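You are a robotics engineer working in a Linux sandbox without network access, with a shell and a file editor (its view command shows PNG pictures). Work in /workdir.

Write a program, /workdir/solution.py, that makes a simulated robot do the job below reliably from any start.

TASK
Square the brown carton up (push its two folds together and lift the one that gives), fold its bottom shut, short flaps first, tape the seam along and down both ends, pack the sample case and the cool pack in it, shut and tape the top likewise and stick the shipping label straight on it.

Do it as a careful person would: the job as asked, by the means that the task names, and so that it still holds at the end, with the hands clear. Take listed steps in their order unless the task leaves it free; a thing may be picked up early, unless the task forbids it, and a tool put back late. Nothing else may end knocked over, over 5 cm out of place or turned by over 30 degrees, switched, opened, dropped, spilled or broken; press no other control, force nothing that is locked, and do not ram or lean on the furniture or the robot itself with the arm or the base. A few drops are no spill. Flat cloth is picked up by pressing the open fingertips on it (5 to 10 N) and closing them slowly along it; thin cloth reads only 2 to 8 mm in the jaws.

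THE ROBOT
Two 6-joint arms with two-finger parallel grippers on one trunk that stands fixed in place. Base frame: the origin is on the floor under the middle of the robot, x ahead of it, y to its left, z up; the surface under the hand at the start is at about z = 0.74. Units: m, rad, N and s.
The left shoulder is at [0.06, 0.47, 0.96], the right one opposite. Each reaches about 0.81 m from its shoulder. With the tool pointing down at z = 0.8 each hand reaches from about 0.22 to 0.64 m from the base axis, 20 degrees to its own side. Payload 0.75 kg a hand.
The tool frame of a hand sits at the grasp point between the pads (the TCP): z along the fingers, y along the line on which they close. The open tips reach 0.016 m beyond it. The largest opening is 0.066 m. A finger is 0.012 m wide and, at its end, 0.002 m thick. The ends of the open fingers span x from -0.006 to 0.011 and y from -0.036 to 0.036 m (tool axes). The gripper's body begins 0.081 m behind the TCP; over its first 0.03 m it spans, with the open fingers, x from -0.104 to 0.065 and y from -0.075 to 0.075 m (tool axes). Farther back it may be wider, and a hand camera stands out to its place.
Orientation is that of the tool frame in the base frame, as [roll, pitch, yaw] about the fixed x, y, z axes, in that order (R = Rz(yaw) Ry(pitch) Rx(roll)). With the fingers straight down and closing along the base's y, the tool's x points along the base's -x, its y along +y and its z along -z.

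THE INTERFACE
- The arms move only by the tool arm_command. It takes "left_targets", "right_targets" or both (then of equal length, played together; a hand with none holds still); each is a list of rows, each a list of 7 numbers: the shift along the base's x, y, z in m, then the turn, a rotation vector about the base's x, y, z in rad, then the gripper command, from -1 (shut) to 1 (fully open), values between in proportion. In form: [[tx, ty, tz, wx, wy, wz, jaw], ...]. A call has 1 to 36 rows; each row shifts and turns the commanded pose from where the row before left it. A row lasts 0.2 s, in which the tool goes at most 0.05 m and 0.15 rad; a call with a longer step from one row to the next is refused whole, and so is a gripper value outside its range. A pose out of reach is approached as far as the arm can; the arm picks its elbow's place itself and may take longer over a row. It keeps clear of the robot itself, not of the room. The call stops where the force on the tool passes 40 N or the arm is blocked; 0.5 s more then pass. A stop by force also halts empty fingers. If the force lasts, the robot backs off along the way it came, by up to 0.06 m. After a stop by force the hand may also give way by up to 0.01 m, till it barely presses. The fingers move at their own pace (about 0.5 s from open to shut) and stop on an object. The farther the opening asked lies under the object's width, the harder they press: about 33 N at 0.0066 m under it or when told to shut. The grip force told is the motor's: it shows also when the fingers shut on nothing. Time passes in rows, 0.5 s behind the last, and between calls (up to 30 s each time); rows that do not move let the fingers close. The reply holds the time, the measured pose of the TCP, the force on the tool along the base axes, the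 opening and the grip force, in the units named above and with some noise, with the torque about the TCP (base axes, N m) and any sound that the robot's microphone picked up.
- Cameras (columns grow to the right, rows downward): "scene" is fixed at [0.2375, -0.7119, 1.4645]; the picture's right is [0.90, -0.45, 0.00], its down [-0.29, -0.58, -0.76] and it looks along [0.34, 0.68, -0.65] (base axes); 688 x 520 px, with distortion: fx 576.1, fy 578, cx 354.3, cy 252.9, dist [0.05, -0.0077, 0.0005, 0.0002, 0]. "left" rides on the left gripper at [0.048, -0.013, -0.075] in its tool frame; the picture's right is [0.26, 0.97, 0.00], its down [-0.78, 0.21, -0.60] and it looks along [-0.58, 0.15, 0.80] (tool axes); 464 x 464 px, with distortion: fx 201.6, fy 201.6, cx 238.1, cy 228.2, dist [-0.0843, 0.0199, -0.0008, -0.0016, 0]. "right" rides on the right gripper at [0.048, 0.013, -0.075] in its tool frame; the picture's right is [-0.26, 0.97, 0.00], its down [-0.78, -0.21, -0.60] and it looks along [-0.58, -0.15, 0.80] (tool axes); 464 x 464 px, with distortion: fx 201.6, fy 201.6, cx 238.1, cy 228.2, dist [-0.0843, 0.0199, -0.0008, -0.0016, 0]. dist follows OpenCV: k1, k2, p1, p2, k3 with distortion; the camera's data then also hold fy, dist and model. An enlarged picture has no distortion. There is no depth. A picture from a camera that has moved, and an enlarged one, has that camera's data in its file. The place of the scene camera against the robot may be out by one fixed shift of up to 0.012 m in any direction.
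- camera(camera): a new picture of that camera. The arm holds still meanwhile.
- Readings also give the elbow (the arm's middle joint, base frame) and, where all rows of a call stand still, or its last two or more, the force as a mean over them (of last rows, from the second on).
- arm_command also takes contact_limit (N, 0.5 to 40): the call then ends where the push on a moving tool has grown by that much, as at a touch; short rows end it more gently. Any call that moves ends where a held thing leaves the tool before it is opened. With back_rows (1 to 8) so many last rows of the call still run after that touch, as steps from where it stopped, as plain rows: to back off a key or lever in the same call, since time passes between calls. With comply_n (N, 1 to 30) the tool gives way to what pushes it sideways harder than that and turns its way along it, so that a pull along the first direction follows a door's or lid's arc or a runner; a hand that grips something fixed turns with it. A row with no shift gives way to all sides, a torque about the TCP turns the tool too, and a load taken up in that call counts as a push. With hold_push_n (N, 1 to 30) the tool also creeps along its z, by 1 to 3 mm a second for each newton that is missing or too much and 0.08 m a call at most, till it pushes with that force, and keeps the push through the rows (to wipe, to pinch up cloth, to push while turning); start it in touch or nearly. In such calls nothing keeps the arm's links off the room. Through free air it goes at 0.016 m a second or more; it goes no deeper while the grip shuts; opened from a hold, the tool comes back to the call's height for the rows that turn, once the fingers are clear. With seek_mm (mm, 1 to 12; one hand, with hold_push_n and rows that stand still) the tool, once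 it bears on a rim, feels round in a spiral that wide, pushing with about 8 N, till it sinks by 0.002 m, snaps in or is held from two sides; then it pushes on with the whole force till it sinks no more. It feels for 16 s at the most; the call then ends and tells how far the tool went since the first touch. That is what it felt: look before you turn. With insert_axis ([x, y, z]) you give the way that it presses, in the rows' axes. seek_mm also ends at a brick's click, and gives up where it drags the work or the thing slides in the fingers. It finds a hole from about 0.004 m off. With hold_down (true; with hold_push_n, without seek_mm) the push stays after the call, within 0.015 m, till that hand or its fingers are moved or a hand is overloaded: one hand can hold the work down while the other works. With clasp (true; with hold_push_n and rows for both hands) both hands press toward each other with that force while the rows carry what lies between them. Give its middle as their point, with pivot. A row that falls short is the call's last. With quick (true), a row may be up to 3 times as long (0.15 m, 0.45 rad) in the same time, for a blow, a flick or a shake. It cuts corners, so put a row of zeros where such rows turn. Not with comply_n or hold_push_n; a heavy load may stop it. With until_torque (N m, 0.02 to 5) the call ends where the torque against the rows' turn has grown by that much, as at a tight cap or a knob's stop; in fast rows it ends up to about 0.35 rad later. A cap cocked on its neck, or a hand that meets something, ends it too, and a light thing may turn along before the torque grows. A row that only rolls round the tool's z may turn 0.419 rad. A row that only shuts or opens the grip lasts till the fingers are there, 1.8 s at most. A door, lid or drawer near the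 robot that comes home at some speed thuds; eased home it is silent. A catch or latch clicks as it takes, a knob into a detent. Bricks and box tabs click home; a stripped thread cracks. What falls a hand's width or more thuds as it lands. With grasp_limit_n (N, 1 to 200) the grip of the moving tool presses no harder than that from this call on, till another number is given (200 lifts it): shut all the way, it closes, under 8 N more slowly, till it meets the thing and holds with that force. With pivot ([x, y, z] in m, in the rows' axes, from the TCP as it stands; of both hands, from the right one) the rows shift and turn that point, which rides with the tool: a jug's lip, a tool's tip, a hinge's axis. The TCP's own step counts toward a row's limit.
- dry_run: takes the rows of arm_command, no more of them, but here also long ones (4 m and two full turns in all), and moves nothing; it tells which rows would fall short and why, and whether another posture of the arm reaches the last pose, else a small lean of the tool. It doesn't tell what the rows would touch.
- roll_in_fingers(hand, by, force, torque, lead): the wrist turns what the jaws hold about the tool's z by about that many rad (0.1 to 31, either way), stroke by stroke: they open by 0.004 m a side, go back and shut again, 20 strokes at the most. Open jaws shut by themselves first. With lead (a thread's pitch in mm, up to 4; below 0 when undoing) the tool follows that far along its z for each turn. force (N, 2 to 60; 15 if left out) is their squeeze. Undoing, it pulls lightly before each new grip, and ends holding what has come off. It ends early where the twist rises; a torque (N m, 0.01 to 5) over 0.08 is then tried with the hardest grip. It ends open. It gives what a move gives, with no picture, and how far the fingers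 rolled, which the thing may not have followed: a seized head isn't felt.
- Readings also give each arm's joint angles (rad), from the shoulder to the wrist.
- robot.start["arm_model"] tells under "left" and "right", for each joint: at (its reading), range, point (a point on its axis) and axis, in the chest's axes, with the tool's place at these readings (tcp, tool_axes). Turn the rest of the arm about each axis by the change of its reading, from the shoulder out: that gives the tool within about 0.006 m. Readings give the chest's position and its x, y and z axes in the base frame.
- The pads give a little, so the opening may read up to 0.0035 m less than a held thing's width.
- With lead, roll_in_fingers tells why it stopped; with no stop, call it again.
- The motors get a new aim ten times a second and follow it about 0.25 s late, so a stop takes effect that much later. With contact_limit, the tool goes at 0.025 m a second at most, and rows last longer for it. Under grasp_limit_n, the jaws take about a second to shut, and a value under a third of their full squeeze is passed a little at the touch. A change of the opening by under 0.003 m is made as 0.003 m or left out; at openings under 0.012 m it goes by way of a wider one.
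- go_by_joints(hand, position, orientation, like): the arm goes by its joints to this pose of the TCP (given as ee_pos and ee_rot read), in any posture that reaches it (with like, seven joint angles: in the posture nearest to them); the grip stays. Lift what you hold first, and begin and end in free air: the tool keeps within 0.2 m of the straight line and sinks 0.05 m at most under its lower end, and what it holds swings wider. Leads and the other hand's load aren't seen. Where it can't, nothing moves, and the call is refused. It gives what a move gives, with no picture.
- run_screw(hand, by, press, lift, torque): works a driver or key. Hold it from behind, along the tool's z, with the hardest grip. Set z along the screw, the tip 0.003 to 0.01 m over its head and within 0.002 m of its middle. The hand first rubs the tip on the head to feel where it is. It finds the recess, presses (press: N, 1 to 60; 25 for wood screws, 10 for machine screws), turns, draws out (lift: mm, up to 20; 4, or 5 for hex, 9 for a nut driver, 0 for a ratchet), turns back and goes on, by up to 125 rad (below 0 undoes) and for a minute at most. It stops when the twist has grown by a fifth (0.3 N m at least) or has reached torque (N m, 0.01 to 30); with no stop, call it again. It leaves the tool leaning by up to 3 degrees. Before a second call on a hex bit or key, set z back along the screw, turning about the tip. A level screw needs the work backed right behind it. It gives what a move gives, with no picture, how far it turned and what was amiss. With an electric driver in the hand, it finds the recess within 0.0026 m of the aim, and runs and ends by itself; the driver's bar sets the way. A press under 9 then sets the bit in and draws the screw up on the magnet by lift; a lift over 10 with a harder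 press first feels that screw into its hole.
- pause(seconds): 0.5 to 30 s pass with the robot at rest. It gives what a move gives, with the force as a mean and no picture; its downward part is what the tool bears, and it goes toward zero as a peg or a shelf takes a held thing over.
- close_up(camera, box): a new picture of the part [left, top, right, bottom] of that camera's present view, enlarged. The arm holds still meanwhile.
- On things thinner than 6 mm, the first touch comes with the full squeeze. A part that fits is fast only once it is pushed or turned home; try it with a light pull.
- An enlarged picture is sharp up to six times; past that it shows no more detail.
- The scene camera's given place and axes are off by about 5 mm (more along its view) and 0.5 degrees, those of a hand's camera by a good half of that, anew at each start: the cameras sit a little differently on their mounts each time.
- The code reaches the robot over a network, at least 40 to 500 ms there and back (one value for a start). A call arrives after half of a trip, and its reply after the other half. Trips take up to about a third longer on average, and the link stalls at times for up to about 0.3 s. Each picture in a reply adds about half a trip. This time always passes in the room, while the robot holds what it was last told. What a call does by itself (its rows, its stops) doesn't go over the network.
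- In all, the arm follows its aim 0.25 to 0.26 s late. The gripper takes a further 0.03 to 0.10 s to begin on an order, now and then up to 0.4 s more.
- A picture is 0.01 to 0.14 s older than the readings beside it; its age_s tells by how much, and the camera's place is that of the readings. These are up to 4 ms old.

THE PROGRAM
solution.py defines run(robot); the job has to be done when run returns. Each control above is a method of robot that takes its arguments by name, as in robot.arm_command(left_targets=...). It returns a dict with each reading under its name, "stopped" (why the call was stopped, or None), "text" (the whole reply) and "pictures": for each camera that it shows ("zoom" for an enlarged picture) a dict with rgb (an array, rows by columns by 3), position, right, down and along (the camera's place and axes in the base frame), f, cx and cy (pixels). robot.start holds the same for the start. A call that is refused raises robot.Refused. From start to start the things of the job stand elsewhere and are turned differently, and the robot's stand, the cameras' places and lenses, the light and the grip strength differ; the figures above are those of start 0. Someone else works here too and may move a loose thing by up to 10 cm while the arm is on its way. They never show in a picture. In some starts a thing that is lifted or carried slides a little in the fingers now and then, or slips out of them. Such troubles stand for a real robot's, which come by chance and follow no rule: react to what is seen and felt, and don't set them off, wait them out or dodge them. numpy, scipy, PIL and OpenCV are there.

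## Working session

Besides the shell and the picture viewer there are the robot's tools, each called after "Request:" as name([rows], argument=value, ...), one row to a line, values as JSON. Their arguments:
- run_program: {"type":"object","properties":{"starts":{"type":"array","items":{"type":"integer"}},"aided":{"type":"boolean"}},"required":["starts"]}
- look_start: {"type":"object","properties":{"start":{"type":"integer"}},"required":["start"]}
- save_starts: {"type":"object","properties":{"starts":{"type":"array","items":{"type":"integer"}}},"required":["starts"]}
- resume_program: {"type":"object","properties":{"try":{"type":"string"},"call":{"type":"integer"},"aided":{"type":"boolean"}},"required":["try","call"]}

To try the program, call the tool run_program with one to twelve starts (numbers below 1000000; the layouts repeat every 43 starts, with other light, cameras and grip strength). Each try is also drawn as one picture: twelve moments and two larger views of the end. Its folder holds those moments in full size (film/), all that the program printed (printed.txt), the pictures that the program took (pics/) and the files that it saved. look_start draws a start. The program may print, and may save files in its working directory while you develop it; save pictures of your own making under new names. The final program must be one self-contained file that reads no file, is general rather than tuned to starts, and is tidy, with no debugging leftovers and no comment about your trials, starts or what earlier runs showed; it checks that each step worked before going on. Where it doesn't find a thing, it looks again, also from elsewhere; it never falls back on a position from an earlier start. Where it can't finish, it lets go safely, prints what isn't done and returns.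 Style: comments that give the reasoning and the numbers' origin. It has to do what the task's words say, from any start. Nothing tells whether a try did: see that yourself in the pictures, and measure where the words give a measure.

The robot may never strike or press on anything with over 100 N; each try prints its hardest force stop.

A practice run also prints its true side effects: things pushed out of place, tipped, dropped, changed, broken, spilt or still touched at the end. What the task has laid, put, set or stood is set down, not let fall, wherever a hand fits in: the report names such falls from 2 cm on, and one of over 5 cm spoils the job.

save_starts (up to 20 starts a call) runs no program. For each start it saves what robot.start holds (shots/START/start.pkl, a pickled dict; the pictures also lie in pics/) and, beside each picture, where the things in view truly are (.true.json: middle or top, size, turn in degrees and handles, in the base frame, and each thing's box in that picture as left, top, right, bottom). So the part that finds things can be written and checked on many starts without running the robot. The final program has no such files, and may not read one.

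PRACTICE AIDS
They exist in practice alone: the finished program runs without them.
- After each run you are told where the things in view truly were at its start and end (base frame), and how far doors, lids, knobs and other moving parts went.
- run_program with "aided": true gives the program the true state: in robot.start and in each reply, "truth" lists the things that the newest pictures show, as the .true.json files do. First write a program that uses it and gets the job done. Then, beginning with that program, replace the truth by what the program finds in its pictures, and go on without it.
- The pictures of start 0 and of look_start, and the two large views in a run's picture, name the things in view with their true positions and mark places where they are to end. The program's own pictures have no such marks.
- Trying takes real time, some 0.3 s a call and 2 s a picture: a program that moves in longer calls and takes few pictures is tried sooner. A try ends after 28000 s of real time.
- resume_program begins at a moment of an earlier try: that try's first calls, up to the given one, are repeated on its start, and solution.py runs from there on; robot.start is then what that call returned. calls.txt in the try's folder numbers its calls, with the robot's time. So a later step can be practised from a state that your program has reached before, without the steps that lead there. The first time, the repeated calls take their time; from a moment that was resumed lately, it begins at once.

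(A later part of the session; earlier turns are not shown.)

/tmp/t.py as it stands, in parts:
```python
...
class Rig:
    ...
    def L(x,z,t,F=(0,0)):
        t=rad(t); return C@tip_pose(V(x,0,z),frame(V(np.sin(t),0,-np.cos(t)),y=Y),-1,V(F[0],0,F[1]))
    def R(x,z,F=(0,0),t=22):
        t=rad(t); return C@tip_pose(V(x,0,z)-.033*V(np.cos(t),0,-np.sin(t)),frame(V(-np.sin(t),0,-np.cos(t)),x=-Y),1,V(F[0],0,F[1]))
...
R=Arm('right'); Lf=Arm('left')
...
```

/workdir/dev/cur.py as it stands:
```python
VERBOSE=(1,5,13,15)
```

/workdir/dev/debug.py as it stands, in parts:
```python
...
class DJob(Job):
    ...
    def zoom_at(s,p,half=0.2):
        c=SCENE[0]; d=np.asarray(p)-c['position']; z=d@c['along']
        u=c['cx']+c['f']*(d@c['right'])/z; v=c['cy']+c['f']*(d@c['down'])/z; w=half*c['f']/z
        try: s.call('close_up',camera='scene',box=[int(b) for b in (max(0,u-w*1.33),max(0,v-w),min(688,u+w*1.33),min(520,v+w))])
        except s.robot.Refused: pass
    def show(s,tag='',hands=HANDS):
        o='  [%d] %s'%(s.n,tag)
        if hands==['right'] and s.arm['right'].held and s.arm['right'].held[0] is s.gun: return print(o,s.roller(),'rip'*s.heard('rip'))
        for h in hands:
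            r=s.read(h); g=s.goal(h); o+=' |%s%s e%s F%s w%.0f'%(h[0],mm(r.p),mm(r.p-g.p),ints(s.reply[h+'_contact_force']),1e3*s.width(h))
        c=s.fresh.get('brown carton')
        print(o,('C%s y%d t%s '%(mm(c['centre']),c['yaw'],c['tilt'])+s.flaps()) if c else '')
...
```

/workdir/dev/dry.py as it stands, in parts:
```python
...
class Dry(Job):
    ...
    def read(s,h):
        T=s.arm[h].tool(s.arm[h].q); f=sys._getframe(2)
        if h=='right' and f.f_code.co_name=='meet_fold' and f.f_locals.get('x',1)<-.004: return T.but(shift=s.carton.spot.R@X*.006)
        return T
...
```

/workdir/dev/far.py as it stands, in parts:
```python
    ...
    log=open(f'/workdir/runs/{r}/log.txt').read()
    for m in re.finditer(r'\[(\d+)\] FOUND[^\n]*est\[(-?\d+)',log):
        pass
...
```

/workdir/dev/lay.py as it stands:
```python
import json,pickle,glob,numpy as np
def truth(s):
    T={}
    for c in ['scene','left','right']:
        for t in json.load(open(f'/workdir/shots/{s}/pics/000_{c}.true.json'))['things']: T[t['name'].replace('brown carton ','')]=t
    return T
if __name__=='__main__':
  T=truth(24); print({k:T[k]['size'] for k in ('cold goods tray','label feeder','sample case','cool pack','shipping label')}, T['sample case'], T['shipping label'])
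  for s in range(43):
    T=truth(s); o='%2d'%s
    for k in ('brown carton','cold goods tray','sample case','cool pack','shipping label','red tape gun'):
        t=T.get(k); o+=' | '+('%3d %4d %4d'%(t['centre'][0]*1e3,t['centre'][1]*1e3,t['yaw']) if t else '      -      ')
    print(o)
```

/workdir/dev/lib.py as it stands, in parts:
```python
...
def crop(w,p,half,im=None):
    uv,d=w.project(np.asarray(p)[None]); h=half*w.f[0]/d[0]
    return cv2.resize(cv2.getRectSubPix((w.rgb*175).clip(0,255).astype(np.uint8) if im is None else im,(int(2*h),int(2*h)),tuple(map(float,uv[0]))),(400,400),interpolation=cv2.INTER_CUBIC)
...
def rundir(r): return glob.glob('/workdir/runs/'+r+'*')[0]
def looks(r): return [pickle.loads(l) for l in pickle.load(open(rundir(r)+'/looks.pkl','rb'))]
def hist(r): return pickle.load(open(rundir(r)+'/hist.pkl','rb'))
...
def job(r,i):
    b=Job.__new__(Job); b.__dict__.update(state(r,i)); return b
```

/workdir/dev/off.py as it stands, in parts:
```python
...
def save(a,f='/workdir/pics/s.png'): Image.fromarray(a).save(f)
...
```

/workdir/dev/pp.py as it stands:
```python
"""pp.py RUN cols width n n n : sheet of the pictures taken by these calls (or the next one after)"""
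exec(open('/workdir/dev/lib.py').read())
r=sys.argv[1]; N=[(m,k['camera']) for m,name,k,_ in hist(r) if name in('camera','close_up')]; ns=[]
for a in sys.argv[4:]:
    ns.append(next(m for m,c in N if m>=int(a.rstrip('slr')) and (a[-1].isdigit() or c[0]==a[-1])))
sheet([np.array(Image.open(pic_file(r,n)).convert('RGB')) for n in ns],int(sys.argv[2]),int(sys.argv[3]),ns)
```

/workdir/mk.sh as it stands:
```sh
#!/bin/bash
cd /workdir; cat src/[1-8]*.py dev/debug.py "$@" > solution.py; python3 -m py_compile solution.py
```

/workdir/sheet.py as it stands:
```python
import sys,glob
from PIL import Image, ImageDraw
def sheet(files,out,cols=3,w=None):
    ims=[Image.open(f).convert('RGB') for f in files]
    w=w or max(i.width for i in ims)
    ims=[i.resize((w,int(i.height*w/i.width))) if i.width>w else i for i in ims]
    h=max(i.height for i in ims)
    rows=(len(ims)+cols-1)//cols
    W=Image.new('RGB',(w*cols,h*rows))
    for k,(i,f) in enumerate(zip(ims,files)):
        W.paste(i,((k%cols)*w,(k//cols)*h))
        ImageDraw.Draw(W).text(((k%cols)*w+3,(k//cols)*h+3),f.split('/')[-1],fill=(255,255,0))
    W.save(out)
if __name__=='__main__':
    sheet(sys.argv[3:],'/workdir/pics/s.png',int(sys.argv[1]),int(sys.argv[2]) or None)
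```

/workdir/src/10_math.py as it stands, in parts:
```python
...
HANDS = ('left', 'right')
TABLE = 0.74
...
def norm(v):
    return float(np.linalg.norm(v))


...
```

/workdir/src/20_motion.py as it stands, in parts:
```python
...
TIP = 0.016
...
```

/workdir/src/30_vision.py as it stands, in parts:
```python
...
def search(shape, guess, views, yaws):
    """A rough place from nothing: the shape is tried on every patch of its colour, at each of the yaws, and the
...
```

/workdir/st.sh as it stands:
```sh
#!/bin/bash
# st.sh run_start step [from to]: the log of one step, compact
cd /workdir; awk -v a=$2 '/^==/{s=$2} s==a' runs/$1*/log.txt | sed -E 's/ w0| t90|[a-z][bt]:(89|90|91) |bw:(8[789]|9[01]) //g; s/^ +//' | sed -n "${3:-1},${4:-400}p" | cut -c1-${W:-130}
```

```bash
cd /workdir && cat > /tmp/a.py <<'E'
exec(open('/workdir/dev/lib.py').read())
for r,a,z in (('093_start1094',90,104),('093_start1105',108,119),('093_start1117',0,0)):
    if not a:
        t=[l for l in open(rundir(r)+'/log.txt') if l.startswith('== 2')][0]; a=int(re.search(r'call (\d+)',t)[1])+4; z=a+12
    b=job(r,2); print(r,b.edge)
    for n,name,k,rep in hist(r):
        if a<=n<=z and name=='arm_command':
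            b.reply=rep; o='%d rows%d'%(n,len(k.get('left_targets') or k.get('right_targets')))
            for h in HANDS:
                T=b.read(h); o+=' |%s %s z%s F%s'%(h[0],(1e3*(T@(TIP*Z))).round().astype(int),T.R[:,2].round(2),np.round(rep[h+'_contact_force']).astype(int))
            print(o)
E
python3 /tmp/a.py; python3 dev/pp.py 093_start1094 3 500 96s 106s >/dev/null; cp pics/s.png /tmp/s1.png; python3 dev/pp.py 093_start1105 3 500 112s 121s > /dev/null; python3 - <<'E'
from PIL import Image
a=Image.open('/tmp/s1.png'); b=Image.open('/workdir/pics/s.png'); print(a.size,b.size)
c=Image.new('RGB',(1000,760)); c.paste(a.crop((0,0,1000,380)),(0,0)); c.paste(b.crop((0,0,1000,380)),(0,380)); c.save('/workdir/pics/s.png')
E
```

```text
093_start1094 0.20000000000000004
91 rows4 |l [352  65 817] z[ 0.23 -0.89 -0.4 ] F[-2  2  3] |r [ 300 -181  818] z[ 0.32  0.65 -0.68] F[-2 -2  1]
92 rows1 |l [356  68 817] z[ 0.23 -0.89 -0.4 ] F[0 0 1] |r [ 304 -180  817] z[ 0.33  0.66 -0.67] F[-2 -2  3]
93 rows1 |l [354  68 816] z[ 0.23 -0.89 -0.41] F[ 1 -1  2] |r [ 303 -182  814] z[ 0.33  0.65 -0.69] F[ 2  1 -4]
97 rows4 |l [350  52 817] z[ 0.22 -0.89 -0.4 ] F[-4 12  6] |r [ 306 -167  816] z[ 0.33  0.65 -0.68] F[ -6 -12   6]
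98 rows28 |l [353  51 872] z[-0.56 -0.73 -0.39] F[0 9 6] |r [ 309 -168  866] z[-0.51  0.84 -0.16] F[ -4 -10   7]
99 rows5 |l [354  86 861] z[-0.58 -0.71 -0.4 ] F[ 6 -4 -3] |r [ 296 -198  861] z[-0.53  0.83 -0.18] F[ 4  1 -4]
100 rows26 |l [ 527   37 1197] z[ 0.63 -0.77  0.  ] F[ 5 -4  1] |r [ 295 -199  863] z[-0.53  0.83 -0.18] F[ 2  1 -3]
102 rows14 |l [ 310  173 1021] z[ 0.1  -0.12 -0.99] F[ 4 -4  0] |r [ 295 -199  863] z[-0.53  0.83 -0.18] F[ 2  1 -4]
103 rows30 |l [ 309  174 1021] z[ 0.1  -0.12 -0.99] F[ 2 -2 -1] |r [ 311 -353 1020] z[ 0.11  0.13 -0.99] F[ 0  0 -2]
093_start1105 0.24800000000000008
109 rows4 |l [364  -4 816] z[ 0.33 -0.8  -0.49] F[-3  4  2] |r [ 381 -255  815] z[ 0.31  0.73 -0.61] F[-2 -1  2]
113 rows4 |l [367 -18 819] z[ 0.33 -0.8  -0.49] F[-5 15  7] |r [ 385 -248  814] z[ 0.33  0.72 -0.61] F[ -2 -14   2]
114 rows28 |l [342 -29 868] z[-0.27 -0.92 -0.28] F[-5  3  2] |r [ 400 -227  863] z[-0.78  0.52 -0.34] F[-5 -4  2]
115 rows5 |l [339   6 865] z[-0.27 -0.92 -0.29] F[ 3 -4 -4] |r [ 412 -268  861] z[-0.78  0.52 -0.35] F[-7 -1  2]
116 rows35 |l [ 312  172 1022] z[ 0.1  -0.12 -0.99] F[ 0  0 -2] |r [ 413 -268  862] z[-0.78  0.52 -0.35] F[-4  0  1]
117 rows36 |l [ 313  172 1025] z[ 0.11 -0.12 -0.99] F[ 0  0 -2] |r [ 334 -311 1028] z[-0.12  0.25 -0.96] F[6 2 2]
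118 rows8 |l [ 313  172 1025] z[ 0.11 -0.12 -0.99] F[ 1 -1 -1] |r [ 312 -352 1019] z[ 0.1   0.12 -0.99] F[4 2 1]
093_start1117 0.19600000000000004
81 rows16 |l [347 -36 875] z[ 0.41 -0.82 -0.41] F[ 1 -2  3] |r [ 347 -324  875] z[ 0.36  0.7  -0.62] F[ 0 -1  2]
85 rows4 |l [349 -54 817] z[ 0.4  -0.82 -0.41] F[-2  4  1] |r [ 347 -306  816] z[ 0.35  0.71 -0.61] F[-2 -1  2]
89 rows4 |l [347 -70 818] z[ 0.4  -0.82 -0.41] F[-4 15  6] |r [ 347 -294  815] z[ 0.35  0.71 -0.61] F[ -1 -10   5]
90 rows28 |l [346 -26 870] z[-0.18 -0.9  -0.39] F[-6 13  7] |r [ 408 -240  868] z[-0.77  0.54 -0.35] F[ -3 -10   5]
91 rows5 |l [339   4 860] z[-0.18 -0.89 -0.41] F[ 4 -3 -4] |r [ 413 -268  863] z[-0.78  0.52 -0.35] F[-6 -1  2]
92 rows21 |l [ 471   20 1145] z[ 0.56 -0.82 -0.15] F[ 3 -4 -1] |r [ 413 -268  864] z[-0.78  0.52 -0.35] F[-4  0  1]
(1500, 500) (1500, 500)
```

View /workdir/pics/s.png

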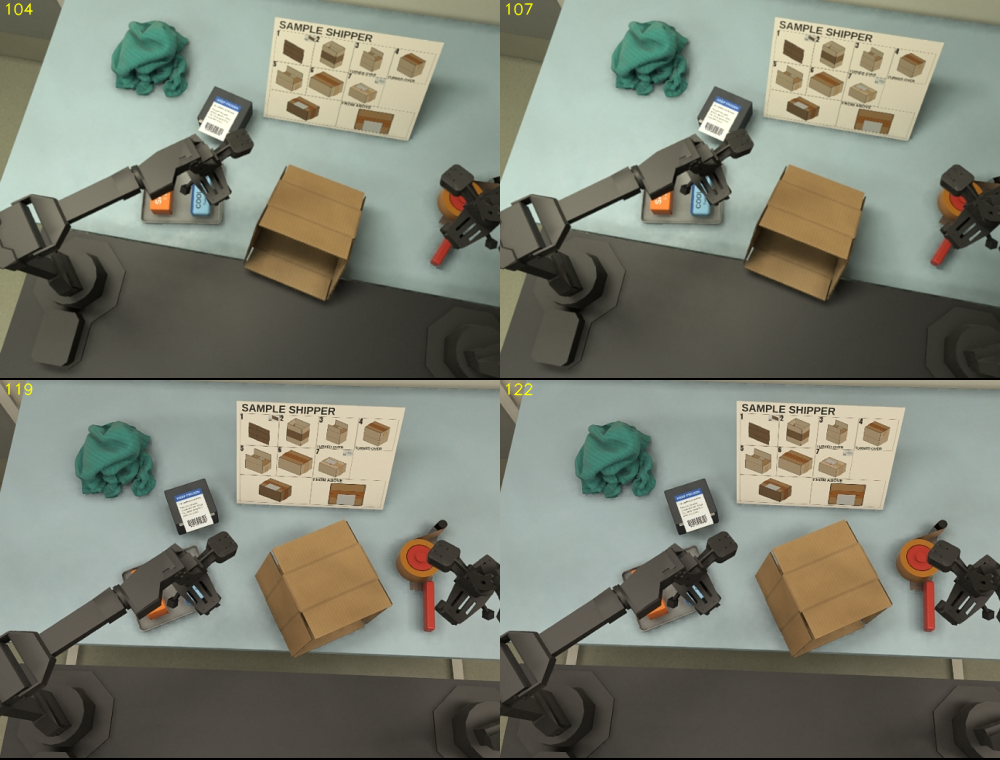

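```bash
cd /workdir && cat rs.sh; cat > dev/x2.py <<'E'
_mv=DJob.move
def _move(s,ways,*a,**k):
    if k.get('turn')==0.07:
        for i in range(len(ways['left'])):
            _mv(s,{h:w[i] for h,w in ways.items()},*a,**k); s.zoom_at(s.read('left').p/2+s.read('right').p/2,.2); s.show('turn')
        raise Exception('stop')
    return _mv(s,ways,*a,**k)
DJob.move=_move
E
./rs.sh 093_start1105 2 3 2 dev/x2.py
```

```text
#!/bin/bash
# rs.sh run step until [verbose steps]: build for a resume and print the call number
cd /workdir; R=$(basename runs/$1*); echo "RESUME=('$R',$2); UNTIL=$3; VERBOSE=($4,)" | sed 's/(,)/()/' > dev/cur.py; ./mk.sh dev/cur.py $5
grep -h "^== $2 " runs/$R/log.txt | tail -1; echo $R
== 2 turn it bottom up (call 103, t 152, real 177)
093_start1105
```

Request:
resume_program(try="093_start1105", call=103, aided=true)

```text
start 1105: the program ran to its end; ended at 186 s after 28 calls; force stops 0; side effects: shipper right is still touched; shipper left is still touched; shipper right bottom is still touched; picture: runs/094_start1105/film.png
truly, at the start (base frame, m): brown carton middle [0.418, -0.065, 0.742], turned -62.0 degrees; sample case middle [0.382, 0.33, 0.771], turned 25.0 degrees; brown carton inside top [0.379, -0.086, 0.816], turned -62.0 degrees; cool pack middle [0.426, 0.236, 0.761], turned 25.0 degrees; shipping label middle [0.606, 0.228, 0.815], turned -68.0 degrees; brown carton left bottom flap middle [0.329, -0.076, 0.748], turned to 0.0 degrees (shut 90.0, open 0.0); brown carton left wall middle [0.403, -0.036, 0.748], turned to 2.0 degrees (shut 90.0, open 0.0); brown carton front bottom flap middle [0.341, -0.107, 0.742], turned to 0.0 degrees (shut 90.0, open 0.0); cold goods tray middle [0.404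, 0.283, 0.748], turned 25.0 degrees; brown carton left top flap middle [0.476, 0.004, 0.748], turned to 0.0 degrees (shut 90.0, open 0.0); brown carton front top flap middle [0.495, -0.023, 0.742], turned to 0.0 degrees (shut 90.0, open 0.0); brown carton back bottom flap middle [0.41, -0.234, 0.751], turned to 0.0 degrees (shut 90.0, open 0.0); brown carton back wall middle [0.487, -0.192, 0.751], turned to 178.0 degrees (shut 90.0, open 0.0); label feeder middle [0.63, 0.238, 0.777], turned -68.0 degrees; brown carton back top flap middle [0.564, -0.15, 0.751], turned to 0.0 degrees (shut 90.0, open 0.0); red tape gun middle [0.461, -0.391, 0.769], turned -4.0 degrees
truly, at the end (base frame, m): brown carton middle [0.362, -0.099, 0.796], turned -59.0 degrees; sample case middle [0.382, 0.33, 0.771], turned 25.0 degrees; cool pack middle [0.426, 0.236, 0.761], turned 25.0 degrees; shipping label middle [0.606, 0.228, 0.815], turned -68.0 degrees; brown carton left wall middle [0.343, -0.028, 0.843], turned to 53.1 degrees (shut 90.0, open 0.0); brown carton right bottom flap middle [0.382, -0.246, 0.9], turned to 0.5 degrees (shut 90.0, open 0.0); brown carton right wall middle [0.451, -0.21, 0.872], turned to 53.1 degrees (shut 90.0, open 0.0); brown carton left bottom flap middle [0.274, -0.065, 0.872], turned to 0.0 degrees (shut 90.0, open 0.0); brown carton left top flap middle [0.413, 0.009, 0.815], turned to 0.0 degrees (shut 90.0, open 0.0); brown carton back bottom flap middle [0.36, -0.177, 0.949], turned to 0.0 degrees (shut 90.0, open 0.0); brown carton back wall middle [0.433, -0.138, 0.92], turned to 126.9 degrees (shut 90.0, open 0.0); brown carton right top flap middle [0.521, -0.172, 0.844], turned to 0.0 degrees (shut 90.0, open 0.0); brown carton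 front bottom flap middle [0.289, -0.138, 0.825], turned to 0.1 degrees (shut 90.0, open 0.0); brown carton back top flap middle [0.506, -0.1, 0.89], turned to 0.0 degrees (shut 90.0, open 0.0); red tape gun middle [0.461, -0.392, 0.769], turned -4.0 degrees; cold goods tray middle [0.404, 0.283, 0.748], turned 25.0 degrees
truly, parts that move: brown carton left bottom flap turns from 90 (shut) to 0 (open) degrees: 0 at the start, 0 to 0 on the way, 0 at the end; brown carton left wall turns from 90 (shut) to 0 (open) degrees: 2 at the start, 2 to 135 on the way, 53.1 at the end; brown carton front bottom flap turns from 90 (shut) to 0 (open) degrees: 0 at the start, 0 to 0.1 on the way, 0.1 at the end; brown carton left top flap turns from 90 (shut) to 0 (open) degrees: 0 at the start, 0 to 0 on the way, 0 at the end; brown carton front top flap turns from 90 (shut) to 0 (open) degrees: 0 at the start, 0 to 2.1 on the way, 2 at the end; brown carton back bottom flap turns from 90 (shut) to 0 (open) degrees: 0 at the start, 0 to 0 on the way, 0 at the end; brown carton back wall turns from 90 (shut) to 0 (open) degrees: 178 at the start, 45 to 178 on the way, 126.9 at the end; brown carton back top flap turns from 90 (shut) to 0 (open) degrees: 0 at the start, 0 to 0 on the way, 0 at the end
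```

```bash
cd /workdir && grep "turn |" runs/094_start1105/log.txt | cut -c1-170; python3 sheet.py 4 330 runs/094_start1105/pics/*zoom.png
```

```text
  [117] turn |l[356 -11 843] e[-6 -7 4] F[1 -1 -6] w0 |r[368 -247 839] e[-6 6 -2] F[0 -2 -5] w0 C[361 -118 781] y-82 t15 bw:59 
  [119] turn |l[352 -13 873] e[-8 -9 4] F[0 1 -4] w0 |r[374 -244 875] e[-7 9 -2] F[0 -1 -5] w0 C[357 -118 805] y-75 t23 bw:58 
  [121] turn |l[352 -13 898] e[-7 -8 6] F[-1 2 -3] w0 |r[382 -243 903] e[-6 9 0] F[-4 -3 0] w0 C[347 -119 828] y-68 t34 bw:58 
  [123] turn |l[351 -13 908] e[-5 -8 4] F[-3 4 1] w0 |r[389 -241 917] e[-7 10 -1] F[-4 -2 1] w0 C[345 -118 836] y-62 t40 bw:57 
  [125] turn |l[350 -12 912] e[-4 -7 5] F[-4 4 0] w0 |r[396 -239 918] e[-8 10 0] F[-6 -3 0] w0 C[342 -117 838] y-61 t43 bw:57 
  [127] turn |l[347 -14 906] e[-5 -8 6] F[-3 2 2] w0 |r[404 -238 908] e[-7 10 1] F[-6 -3 0] w0 C[345 -119 834] y-57 t42 bw:57 ft:2 
  [129] turn |l[346 -14 889] e[-5 -7 5] F[-3 3 3] w0 |r[410 -236 883] e[-7 11 -1] F[-6 -2 0] w0 C[350 -107 814] y-57 t32 bw:54 ft:2 
  [131] turn |l[347 -14 873] e[-3 -7 5] F[-5 4 2] w0 |r[410 -236 867] e[-7 11 -2] F[-6 -4 1] w0 C[362 -99 796] y-59 t22 bw:53 ft:2 
```

View /workdir/pics/s.png

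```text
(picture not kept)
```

```bash
cd /workdir; for f in runs/09[23]*/log.txt; do awk '/^== 2 /{p=1} /^== 3 /{p=0} p&&/saw carton/{l=$0} END{print FILENAME, l}' $f | sed 's/.*start\([0-9]*\).log.txt/\1/' | cut -c1-100; done; W=150 ./st.sh 093_start1082 1 | awk '/^\[(8[2-9]|9[0-9]|10[0-4])\]/' | sed 's/ C\[.*//' | head -24
```

```text
1075   [100] saw carton slr 0.91/212 [396 -123] -61 [68 -1 1 0 1] e[-1 -6 -1] -0.0 | bw:67 
1080   [82] saw carton slr 0.95/220 [348 -41] -106 [87 0 0 0 0] e[-1 2 -1] 0.1 | bt:1 bw:87 
1083   [129] saw carton slr 0.92/269 [393 -131] -74 [93 0 1 -1 1] e[-1 -5 -1] -0.3 | bw:91 
1096   [77] saw carton slr 0.95/313 [378 -282] -80 [80 0 1 0 1] e[-1 -1 -1] -0.6 | bw:80 
1097   [106] saw carton slr 0.94/233 [375 -131] -74 [89 0 1 0 0] e[0 -4 -1] -0.3 | bw:89 
1098   [109] saw carton slr 0.74/210 [393 -130] -75 [84 0 1 0 1] e[-1 -2 -1] -0.1 | bw:83 
1104   [133] saw carton slr 0.87/227 [348 -290] -84 [81 0 0 1 0] e[-1 1 -1] -0.1 | bt:1 bw:80 
1105 
1112   [79] saw carton slr 0.95/275 [375 -130] -74 [87 0 1 0 0] e[-1 -6 -1] -0.3 | bw:86 
1081   [157] saw carton slr 0.91/251 [373 -132] -72 [88 0 0 0 0] e[3 -3 -1] 0.1 | bt:1 bw:87 
1082   [207] saw carton slr 0.94/260 [375 -130] -75 [90 0 0 0 0] e[-3 0 -1] -0.4 | bw:90 
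1084   [108] saw carton slr 0.91/244 [373 -133] -77 [93 -1 1 -1 1] e[-1 -6 -1] -0.6 | bw:92 
1087   [121] saw carton slr 0.96/289 [375 -130] -74 [86 1 0 0 0] e[0 1 -1] -0.7 | bw:85 
1090   [203] saw carton slr 0.93/278 [349 -242] -89 [85 0 0 0 0] e[0 -5 -1] -0.4 | bw:84 
1094   [249] saw carton slrlr 0.79/322 [313 43] -86 [44 0 0 0 1] e[2 1] -0.5 | bw:44 lt:1 
1105   [233] saw carton slrlr 0.80/388 [334 68] -76 [39 -4 -1 1 -1] e[5 2] -1.3 | bw:41 
1114   [104] saw carton slr 0.96/304 [375 -130] -74 [89 0 0 0 1] e[0 -4 -1] -0.6 | bw:88 
1117   [99] saw carton slr 0.97/264 [376 -132] -73 [91 0 1 0 0] e[-2 -2 -1] -0.3 | bw:90 
[82] mv |l[378 18 769] e[0 -3 8] F[1 -1 2] |r[355 -341 774] e[2 1 1] F[-2 0 3] w66
[83] mv |l[377 19 765] e[0 -2 7] F[0 0 2] |r[354 -341 771] e[2 0 0] F[-2 0 2] w66
[84] mv |l[377 19 762] e[-1 -2 6] F[0 2 2] |r[354 -341 769] e[2 0 0] F[0 0 2] w66
[85] mv |l[377 20 760] e[-1 -2 6] F[-2 1 2] |r[355 -342 768] e[2 0 2] F[-6 -2 12] w66
[86] mv |l[379 18 759] e[2 -4 8] F[0 0 2]
[87] mv |l[378 21 772] e[1 -1 5] F[5 -5 -4] |r[354 -342 789] e[1 -1 -1] F[-1 0 -5] w66
[88] mv |l[376 22 758] e[-2 1 -2] F[-3 3 3] |r[354 -340 785] e[1 1 1] F[2 1 2] w66
[89] mv |l[378 20 760] e[1 -1 0] F[-2 2 0] |r[352 -342 783] e[-1 0 0] F[1 0 2] w66
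[90] mv |r[350 -337 778] e[-3 -1 -1] F[-4 0 2] w66
[91] mv |r[353 -330 779] e[-1 -1 0] F[-3 0 2] w66
[92] mv |r[354 -324 778] e[0 -1 0] F[-3 -2 3] w66
[93] mv |r[355 -321 778] e[1 -2 0] F[-4 -2 2] w66
[94] mv |r[354 -319 778] e[0 -2 0] F[-4 -2 3] w66
[95] mv |r[355 -316 778] e[1 -3 -1] F[-4 -4 3] w66
[96] mv |r[356 -315 778] e[1 -5 -1] F[-4 -4 1] w66
[97] mv |l[354 -7 767] e[-23 -28 7] F[1 1 0] |r[347 -285 830] e[-8 20 2] F[0 0 -4] w66
[98] mv |l[365 -92 775] e[-6 -10 6] F[0 -1 2] |r[354 -277 913] e[-3 -2 -5] F[-3 -2 0] w66
[99] mv |l[381 14 997] e[4 -2 3] F[1 -1 -3] |r[358 -254 908] e[-1 -6 -6] F[-4 -2 0] w66
[100] mv |r[365 -186 874] e[1 -6 -3] F[-4 -3 1] w66
[102] mv |r[350 -351 987] e[-2 -1 1] F[2 0 -4] w66
```

```bash
cd /workdir && cat > /tmp/a.py <<'E'
exec(open('/workdir/dev/lib.py').read())
for d in sorted(glob.glob('/workdir/runs/09[23]*')):
    r=d.split('/')[-1]; L=open(d+'/log.txt').read()
    if '== 2 ' not in L: continue
    sec=L[L.index('== 1 '):L.index('== 2 ')].split('\n'); b=job(r,2); H={n:rep for n,_,_,rep in hist(r)}
    for i,l in enumerate(sec):
        if "approach {'l'" in l:
            j=i
            while j<len(sec) and 'saw carton' not in sec[j]: j+=1
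            o=[]
            for m in sec[j+1:j+9]:
                if 'mv |l' not in m: continue
                b.reply=H[int(re.search(r'\[(\d+)\]',m)[1])]; z=1e3*((b.read('left')@(TIP*Z))[2]-TABLE)
                if o and z>o[-1][0]+3: break
                o.append((z,b.reply['left_contact_force'][2]))
            print(r[-4:],' '.join('%.1f(%.0f)'%t for t in o))
E
python3 /tmp/a.py; W=150 ./st.sh 093_start1090 1 | grep -v "mv |" | cut -c1-130 | head -12
```

```text
1075 5.4(2) 3.6(4) 2.7(10)
1080 6.1(3) 4.3(6) 4.3(9)
1083 7.0(3) 3.4(2) 2.4(6) 2.4(7)
1096 3.4(4) 3.5(5) 2.8(3)
1097 10.0(2) 5.8(2) 3.8(5) 4.4(9)
1098 7.6(1) 5.4(2) 3.9(2) 4.0(6)
1104 4.3(4) 4.3(7) 3.0(10) 3.4(12)
1112 4.8(2) 3.2(5) 3.3(9)
1081 5.0(1) 3.6(2) 3.6(7)
1082 14.4(2) 10.6(2) 7.1(2) 4.9(2) 4.2(2)
1082 8.7(3) 7.4(2) 4.2(3) 3.4(6)
1084 5.0(2) 3.5(1) 3.1(8)
1087 2.7(3) 3.4(6) 2.7(8)
1090 4.3(2) 2.7(4) 2.7(7)
1090 16.5(12) 17.0(13)
1090 14.8(15) 14.2(18)
1090 6.7(7) 6.8(8)
1094 6.3(3) 3.7(7) 3.8(11)
1105 3.7(4) 3.8(8) 4.0(14) 4.7(-4)
1114 6.1(2) 4.5(7) 4.5(10)
1117 9.3(2) 6.1(3) 4.9(2) 3.8(7) 3.9(13)
== 1 square the carton up (call 19, t 36, real 35)
[23] saw carton slr 0.97/224 [419 -131] -90 [2 0 0 0 0] e[2 -3] -0.3 | bw:2 
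approach {'r': (0, 25)}
[27] saw carton slr 0.96/213 [419 -132] -90 [2 0 0 0 0] e[2 -4] -0.3 | bw:2 
[43] saw carton slr 0.96/209 [347 -173] -89 [2 0 0 0 0] e[2 -4] -0.1 | bw:2 
[48] saw carton slr 0.98/293 [347 -173] -89 [2 0 0 0 0] e[2 -4] -0.3 | bw:2 
approach {'l': (0, 14), 'r': (0, 21)}
[54] saw carton slr 0.99/260 [346 -173] -89 [2 0 0 0 0] e[1 -4] -0.3 | bw:2 
[80] MISSED carton slr 0.13/36 0.33/79 0.33/80 0.33/78 
Could not square the carton up: the carton has not opened up square.
RETRY 80 [0.04 0.21 0.14 0.21]
[80]  |l[350 -55 1003] e[5 0 9] F[1 -2 -1] |r[352 -419 988] e[2 0 2] F[0 1 -3] w66 
```

```bash
cd /workdir && python3 - <<'E'
exec(open('/workdir/dev/lib.py').read())
last=None
for L in looks('093_start1090'):
    T=L['T']; s=[(k,np.round(T[k]['centre'][:2],3).tolist()) for k in ('cold goods tray','cool pack','sample case') if k in T]
    if s!=last: print(L['n'],s); last=s
E
python3 dev/pp.py 093_start1090 3 480 46s 52s 78s >/dev/null
```

```text
5 [('cold goods tray', [0.374, 0.101]), ('cool pack', [0.373, 0.049]), ('sample case', [0.375, 0.153])]
121 [('cold goods tray', [0.373, 0.096]), ('cool pack', [0.374, 0.044]), ('sample case', [0.375, 0.148])]
146 [('cold goods tray', [0.374, 0.09]), ('cool pack', [0.375, 0.039]), ('sample case', [0.375, 0.142])]
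176 [('cold goods tray', [0.375, -0.009]), ('cool pack', [0.375, -0.052]), ('sample case', [0.376, 0.044])]
227 [('cold goods tray', [0.375, -0.009]), ('cool pack', [0.384, -0.02]), ('sample case', [0.38, 0.068])]
251 [('cold goods tray', [0.375, -0.009]), ('cool pack', [0.389, -0.004]), ('sample case', [0.38, 0.069])]
256 [('cold goods tray', [0.38, 0.014]), ('cool pack', [0.389, -0.004]), ('sample case', [0.38, 0.069])]
348 [('cold goods tray', [0.38, 0.014]), ('cool pack', [0.392, 0.01]), ('sample case', [0.38, 0.069])]
408 [('cold goods tray', [0.38, 0.014]), ('cool pack', [0.391, 0.01]), ('sample case', [0.38, 0.069])]
440 [('cold goods tray', [0.38, 0.014]), ('cool pack', [0.392, 0.01]), ('sample case', [0.38, 0.069])]
519 [('cold goods tray', [0.38, 0.017]), ('cool pack', [0.391, 0.012]), ('sample case', [0.38, 0.072])]
```

View /workdir/pics/s.png

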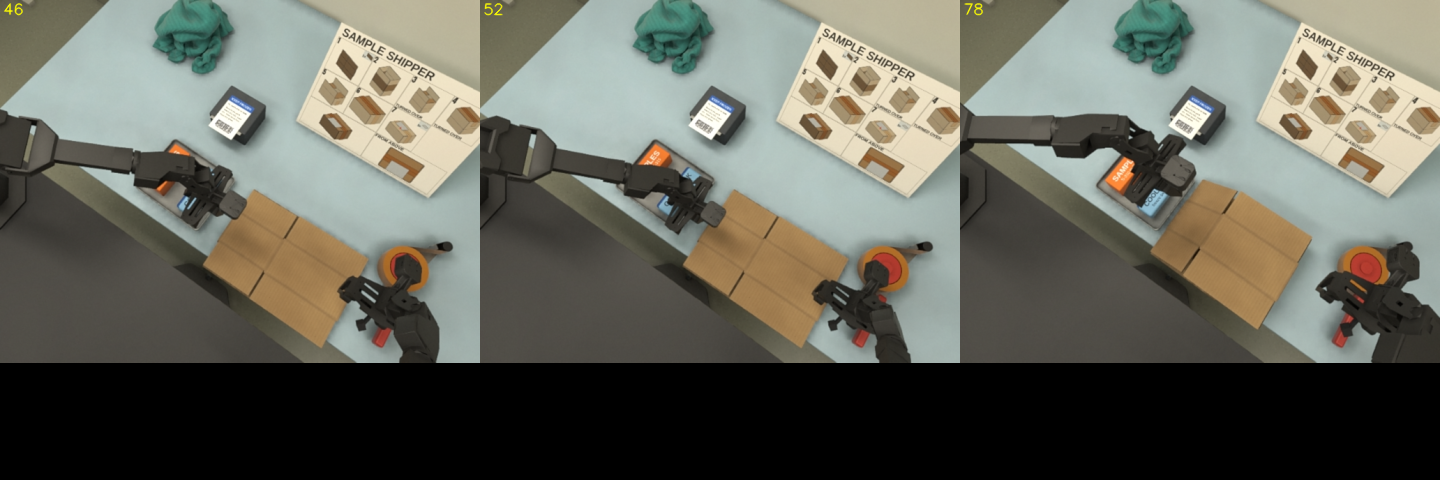

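```bash
cd /workdir; cat > /tmp/a.py <<'E'
exec(open('/workdir/dev/lib.py').read())
for d in sorted(glob.glob('/workdir/runs/09[23]*')):
    r=d.split('/')[-1]; L=open(d+'/log.txt').read()
    if '== 2 ' not in L: continue
    sec=L[L.index('== 1 '):L.index('== 2 ')].split('\n'); b=job(r,2); H={n:rep for n,_,_,rep in hist(r)}
    def tips(m):
        b.reply=H[int(re.search(r'\[(\d+)\]',m)[1])]; return [b.read(h)@(TIP*Z) for h in HANDS]
    for i,l in enumerate(sec):
        if 'mv |l' in l and '|r' in l and all('mv |r' in m for m in sec[i-3:i]):
            a,c=tips(sec[i-1]),tips(l)
            print(r[-4:],'left z %.1f -> %.1f  moved %.0f | right z %.1f -> %.1f | shrink %.1f'%(1e3*(a[0][2]-TABLE),1e3*(c[0][2]-TABLE),1e3*norm((c[0]-a[0])[:2]),1e3*(a[1][2]-TABLE),1e3*(c[1][2]-TABLE),1e3*(norm(a[0]-a[1])-norm(c[0]-c[1]))),re.findall(r'F\[.*?\]',l))
E
python3 /tmp/a.py
```

```text
1075 left z 3.5 -> 2.8  moved 1 | right z 25.2 -> 76.0 | shrink 2.2 ['F[-4 16 8]', 'F[2 -14 0]']
1080 left z 4.5 -> 4.7  moved 1 | right z 21.4 -> 73.6 | shrink 4.0 ['F[2 15 5]', 'F[-5 -14 0]']
1083 left z 3.1 -> 3.7  moved 3 | right z 22.2 -> 71.8 | shrink 4.0 ['F[9 6 -4]', 'F[-4 -13 -2]']
1096 left z 4.3 -> 3.5  moved 1 | right z 24.6 -> 72.3 | shrink 3.5 ['F[0 11 1]', 'F[0 -14 -1]']
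1097 left z 4.9 -> 4.0  moved 1 | right z 22.6 -> 72.3 | shrink -2.2 ['F[-1 14 5]', 'F[0 -17 -2]']
1097 left z 4.3 -> 9.9  moved 3 | right z 24.2 -> 32.8 | shrink -39.1 ['F[3 -5 -4]', 'F[3 1 -4]']
1097 left z 4.9 -> 3.9  moved 4 | right z 21.3 -> 70.4 | shrink 2.5 ['F[1 9 0]', 'F[0 -14 0]']
1098 left z 3.4 -> 4.5  moved 2 | right z 22.0 -> 73.9 | shrink 3.5 ['F[5 10 -4]', 'F[1 -13 0]']
1104 left z 4.2 -> 4.0  moved 2 | right z 21.9 -> 72.2 | shrink 3.7 ['F[3 3 -6]', 'F[0 -15 0]']
1112 left z 3.4 -> 3.3  moved 2 | right z 22.6 -> 71.4 | shrink 3.3 ['F[6 7 0]', 'F[-2 -14 -2]']
1081 left z 3.1 -> 3.4  moved 1 | right z 22.9 -> 72.4 | shrink -2.6 ['F[-8 21 3]', 'F[2 -16 -2]']
1081 left z 3.2 -> 10.8  moved 1 | right z 23.3 -> 33.8 | shrink -35.1 ['F[2 -3 -3]', 'F[0 1 -4]']
1081 left z 3.4 -> 3.2  moved 2 | right z 22.9 -> 71.7 | shrink 2.9 ['F[-4 17 6]', 'F[1 -15 0]']
1082 left z 5.5 -> 12.3  moved 40 | right z 23.2 -> 75.1 | shrink 53.7 ['F[1 1 0]', 'F[0 0 -4]']
1082 left z 3.1 -> 3.1  moved 1 | right z 23.4 -> 75.5 | shrink 3.7 ['F[-4 16 4]', 'F[-1 -11 -2]']
1084 left z 3.1 -> 3.2  moved 1 | right z 22.3 -> 72.3 | shrink 4.1 ['F[4 9 4]', 'F[-2 -14 -1]']
1087 left z 7.4 -> 13.1  moved 2 | right z 22.2 -> 32.6 | shrink -38.5 ['F[6 -7 -3]', 'F[4 0 -3]']
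1087 left z 3.3 -> 3.5  moved 5 | right z 18.9 -> 67.3 | shrink 3.9 ['F[0 13 -3]', 'F[0 -13 0]']
1090 left z 2.7 -> 2.7  moved 2 | right z 21.8 -> 75.0 | shrink 3.5 ['F[1 10 -4]', 'F[0 -13 0]']
1090 left z 7.1 -> 13.8  moved 47 | right z 108.2 -> 139.8 | shrink 28.0 ['F[-4 10 3]', 'F[0 -1 -2]']
1094 left z 3.4 -> 7.9  moved 2 | right z 12.9 -> 36.8 | shrink -2.5 ['F[4 -3 -4]', 'F[-1 0 -3]']
1094 left z 3.6 -> 3.6  moved 3 | right z 21.7 -> 73.8 | shrink 3.7 ['F[5 12 1]', 'F[-4 -14 0]']
1105 left z 3.3 -> 3.3  moved 1 | right z 22.6 -> 72.8 | shrink 4.2 ['F[3 9 3]', 'F[0 -14 -1]']
1114 left z 3.8 -> 4.0  moved 1 | right z 22.6 -> 72.8 | shrink 4.3 ['F[2 11 -3]', 'F[-1 -14 -2]']
1117 left z 4.5 -> 4.4  moved 1 | right z 21.9 -> 71.6 | shrink 4.6 ['F[4 8 -1]', 'F[0 -14 -1]']
```

```bash
cd /workdir && W=150 ./st.sh 093_start1090 1 | awk '/^\[(7[0-9])\]/' | sed 's/ C\[.*//'; W=190 ./st.sh 093_start1090 1 | awk '/^\[(80|9[0-9])\]/' | cut -c1-170 | head -8; echo; W=150 ./st.sh 093_start1117 1 | grep "mv |" | tail -5 | sed 's/ C\[.*//'; grep -o "left wall turns[^;]*" runs/093_start1090/printed.txt | head -2; W=150 ./st.sh 093_start1114 1 | grep "mv |" | tail -5 | sed 's/ C\[.*//'
```

```text
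[70] mv |r[353 -385 776] e[4 -3 1] F[1 -2 2] w66
[71] mv |r[353 -384 776] e[4 -5 1] F[-2 -4 2] w66
[72] mv |l[349 -47 758] e[4 2 -1] F[1 10 -4] |r[352 -372 829] e[3 2 3] F[0 -13 0] w66
[73] mv |l[344 -153 764] e[-3 -2 -4] F[6 -6 -7] |r[350 -347 915] e[1 -2 -2] F[-4 -3 2] w66
[74] mv |l[351 -54 997] e[6 1 3] F[-1 0 -3] |r[353 -321 913] e[4 -4 0] F[-2 -1 2] w66
[75] mv |r[353 -255 875] e[5 -7 -1] F[-4 -2 1] w66
[77] mv |r[352 -419 988] e[2 0 2] F[0 1 -3] w66
[80] MISSED carton slr 0.13/36 0.33/79 0.33/80 0.33/78 
[80]  |l[350 -55 1003] e[5 0 9] F[1 -2 -1] |r[352 -419 988] e[2 0 2] F[0 1 -3] w66 
[94] MISSED carton slrlr 0.15/70 0.23/111 0.23/112 0.24/110 
[94] saw carton slrlr 0.16/63 0.96/424 [352 -130] -91 [40 0 0 0 0] e[1 -3] -0.8 | bw:39 
[94] saw carton slrlr 0.17/72 0.95/423 [352 -130] -91 [40 0 0 0 0] e[1 -3] -0.8 | bw:39 
[94] MISSED carton slrlr 0.16/72 0.20/98 0.20/98 0.24/116 
[99] saw carton slr 0.99/267 [352 -130] -91 [39 0 0 0 0] e[1 -3] -0.8 | bw:39 

[69] mv |l[351 9 759] e[2 0 0] F[4 8 -1] |r[349 -316 826] e[0 1 0] F[0 -14 -1] w66
[70] mv |l[348 -66 768] e[-1 -1 -1] F[1 2 1] |r[349 -259 916] e[0 -2 -1] F[-4 -3 6] w66
[71] mv |l[350 30 995] e[2 -2 2] F[0 0 -4] |r[349 -232 913] e[0 -2 0] F[-4 -1 9] w65
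[72] mv |r[351 -166 876] e[3 -4 0] F[-4 -1 4] w66
[74] mv |r[350 -333 986] e[2 0 1] F[1 0 -3] w66
[72] mv |l[349 -25 759] e[0 0 -1] F[2 11 -3] |r[350 -352 827] e[1 1 1] F[-1 -14 -2] w66
[73] mv |l[346 -100 769] e[-3 -1 0] F[2 -2 -2] |r[347 -294 915] e[-1 -1 -2] F[-6 -2 4] w66
[74] mv |l[350 -4 996] e[1 -3 2] F[0 -1 -3] |r[348 -269 912] e[-1 -3 -1] F[-4 -2 6] w66
[75] mv |r[350 -198 877] e[1 -1 1] F[-3 -1 5] w66
[77] mv |r[349 -368 987] e[0 0 1] F[1 1 -4] w66
```

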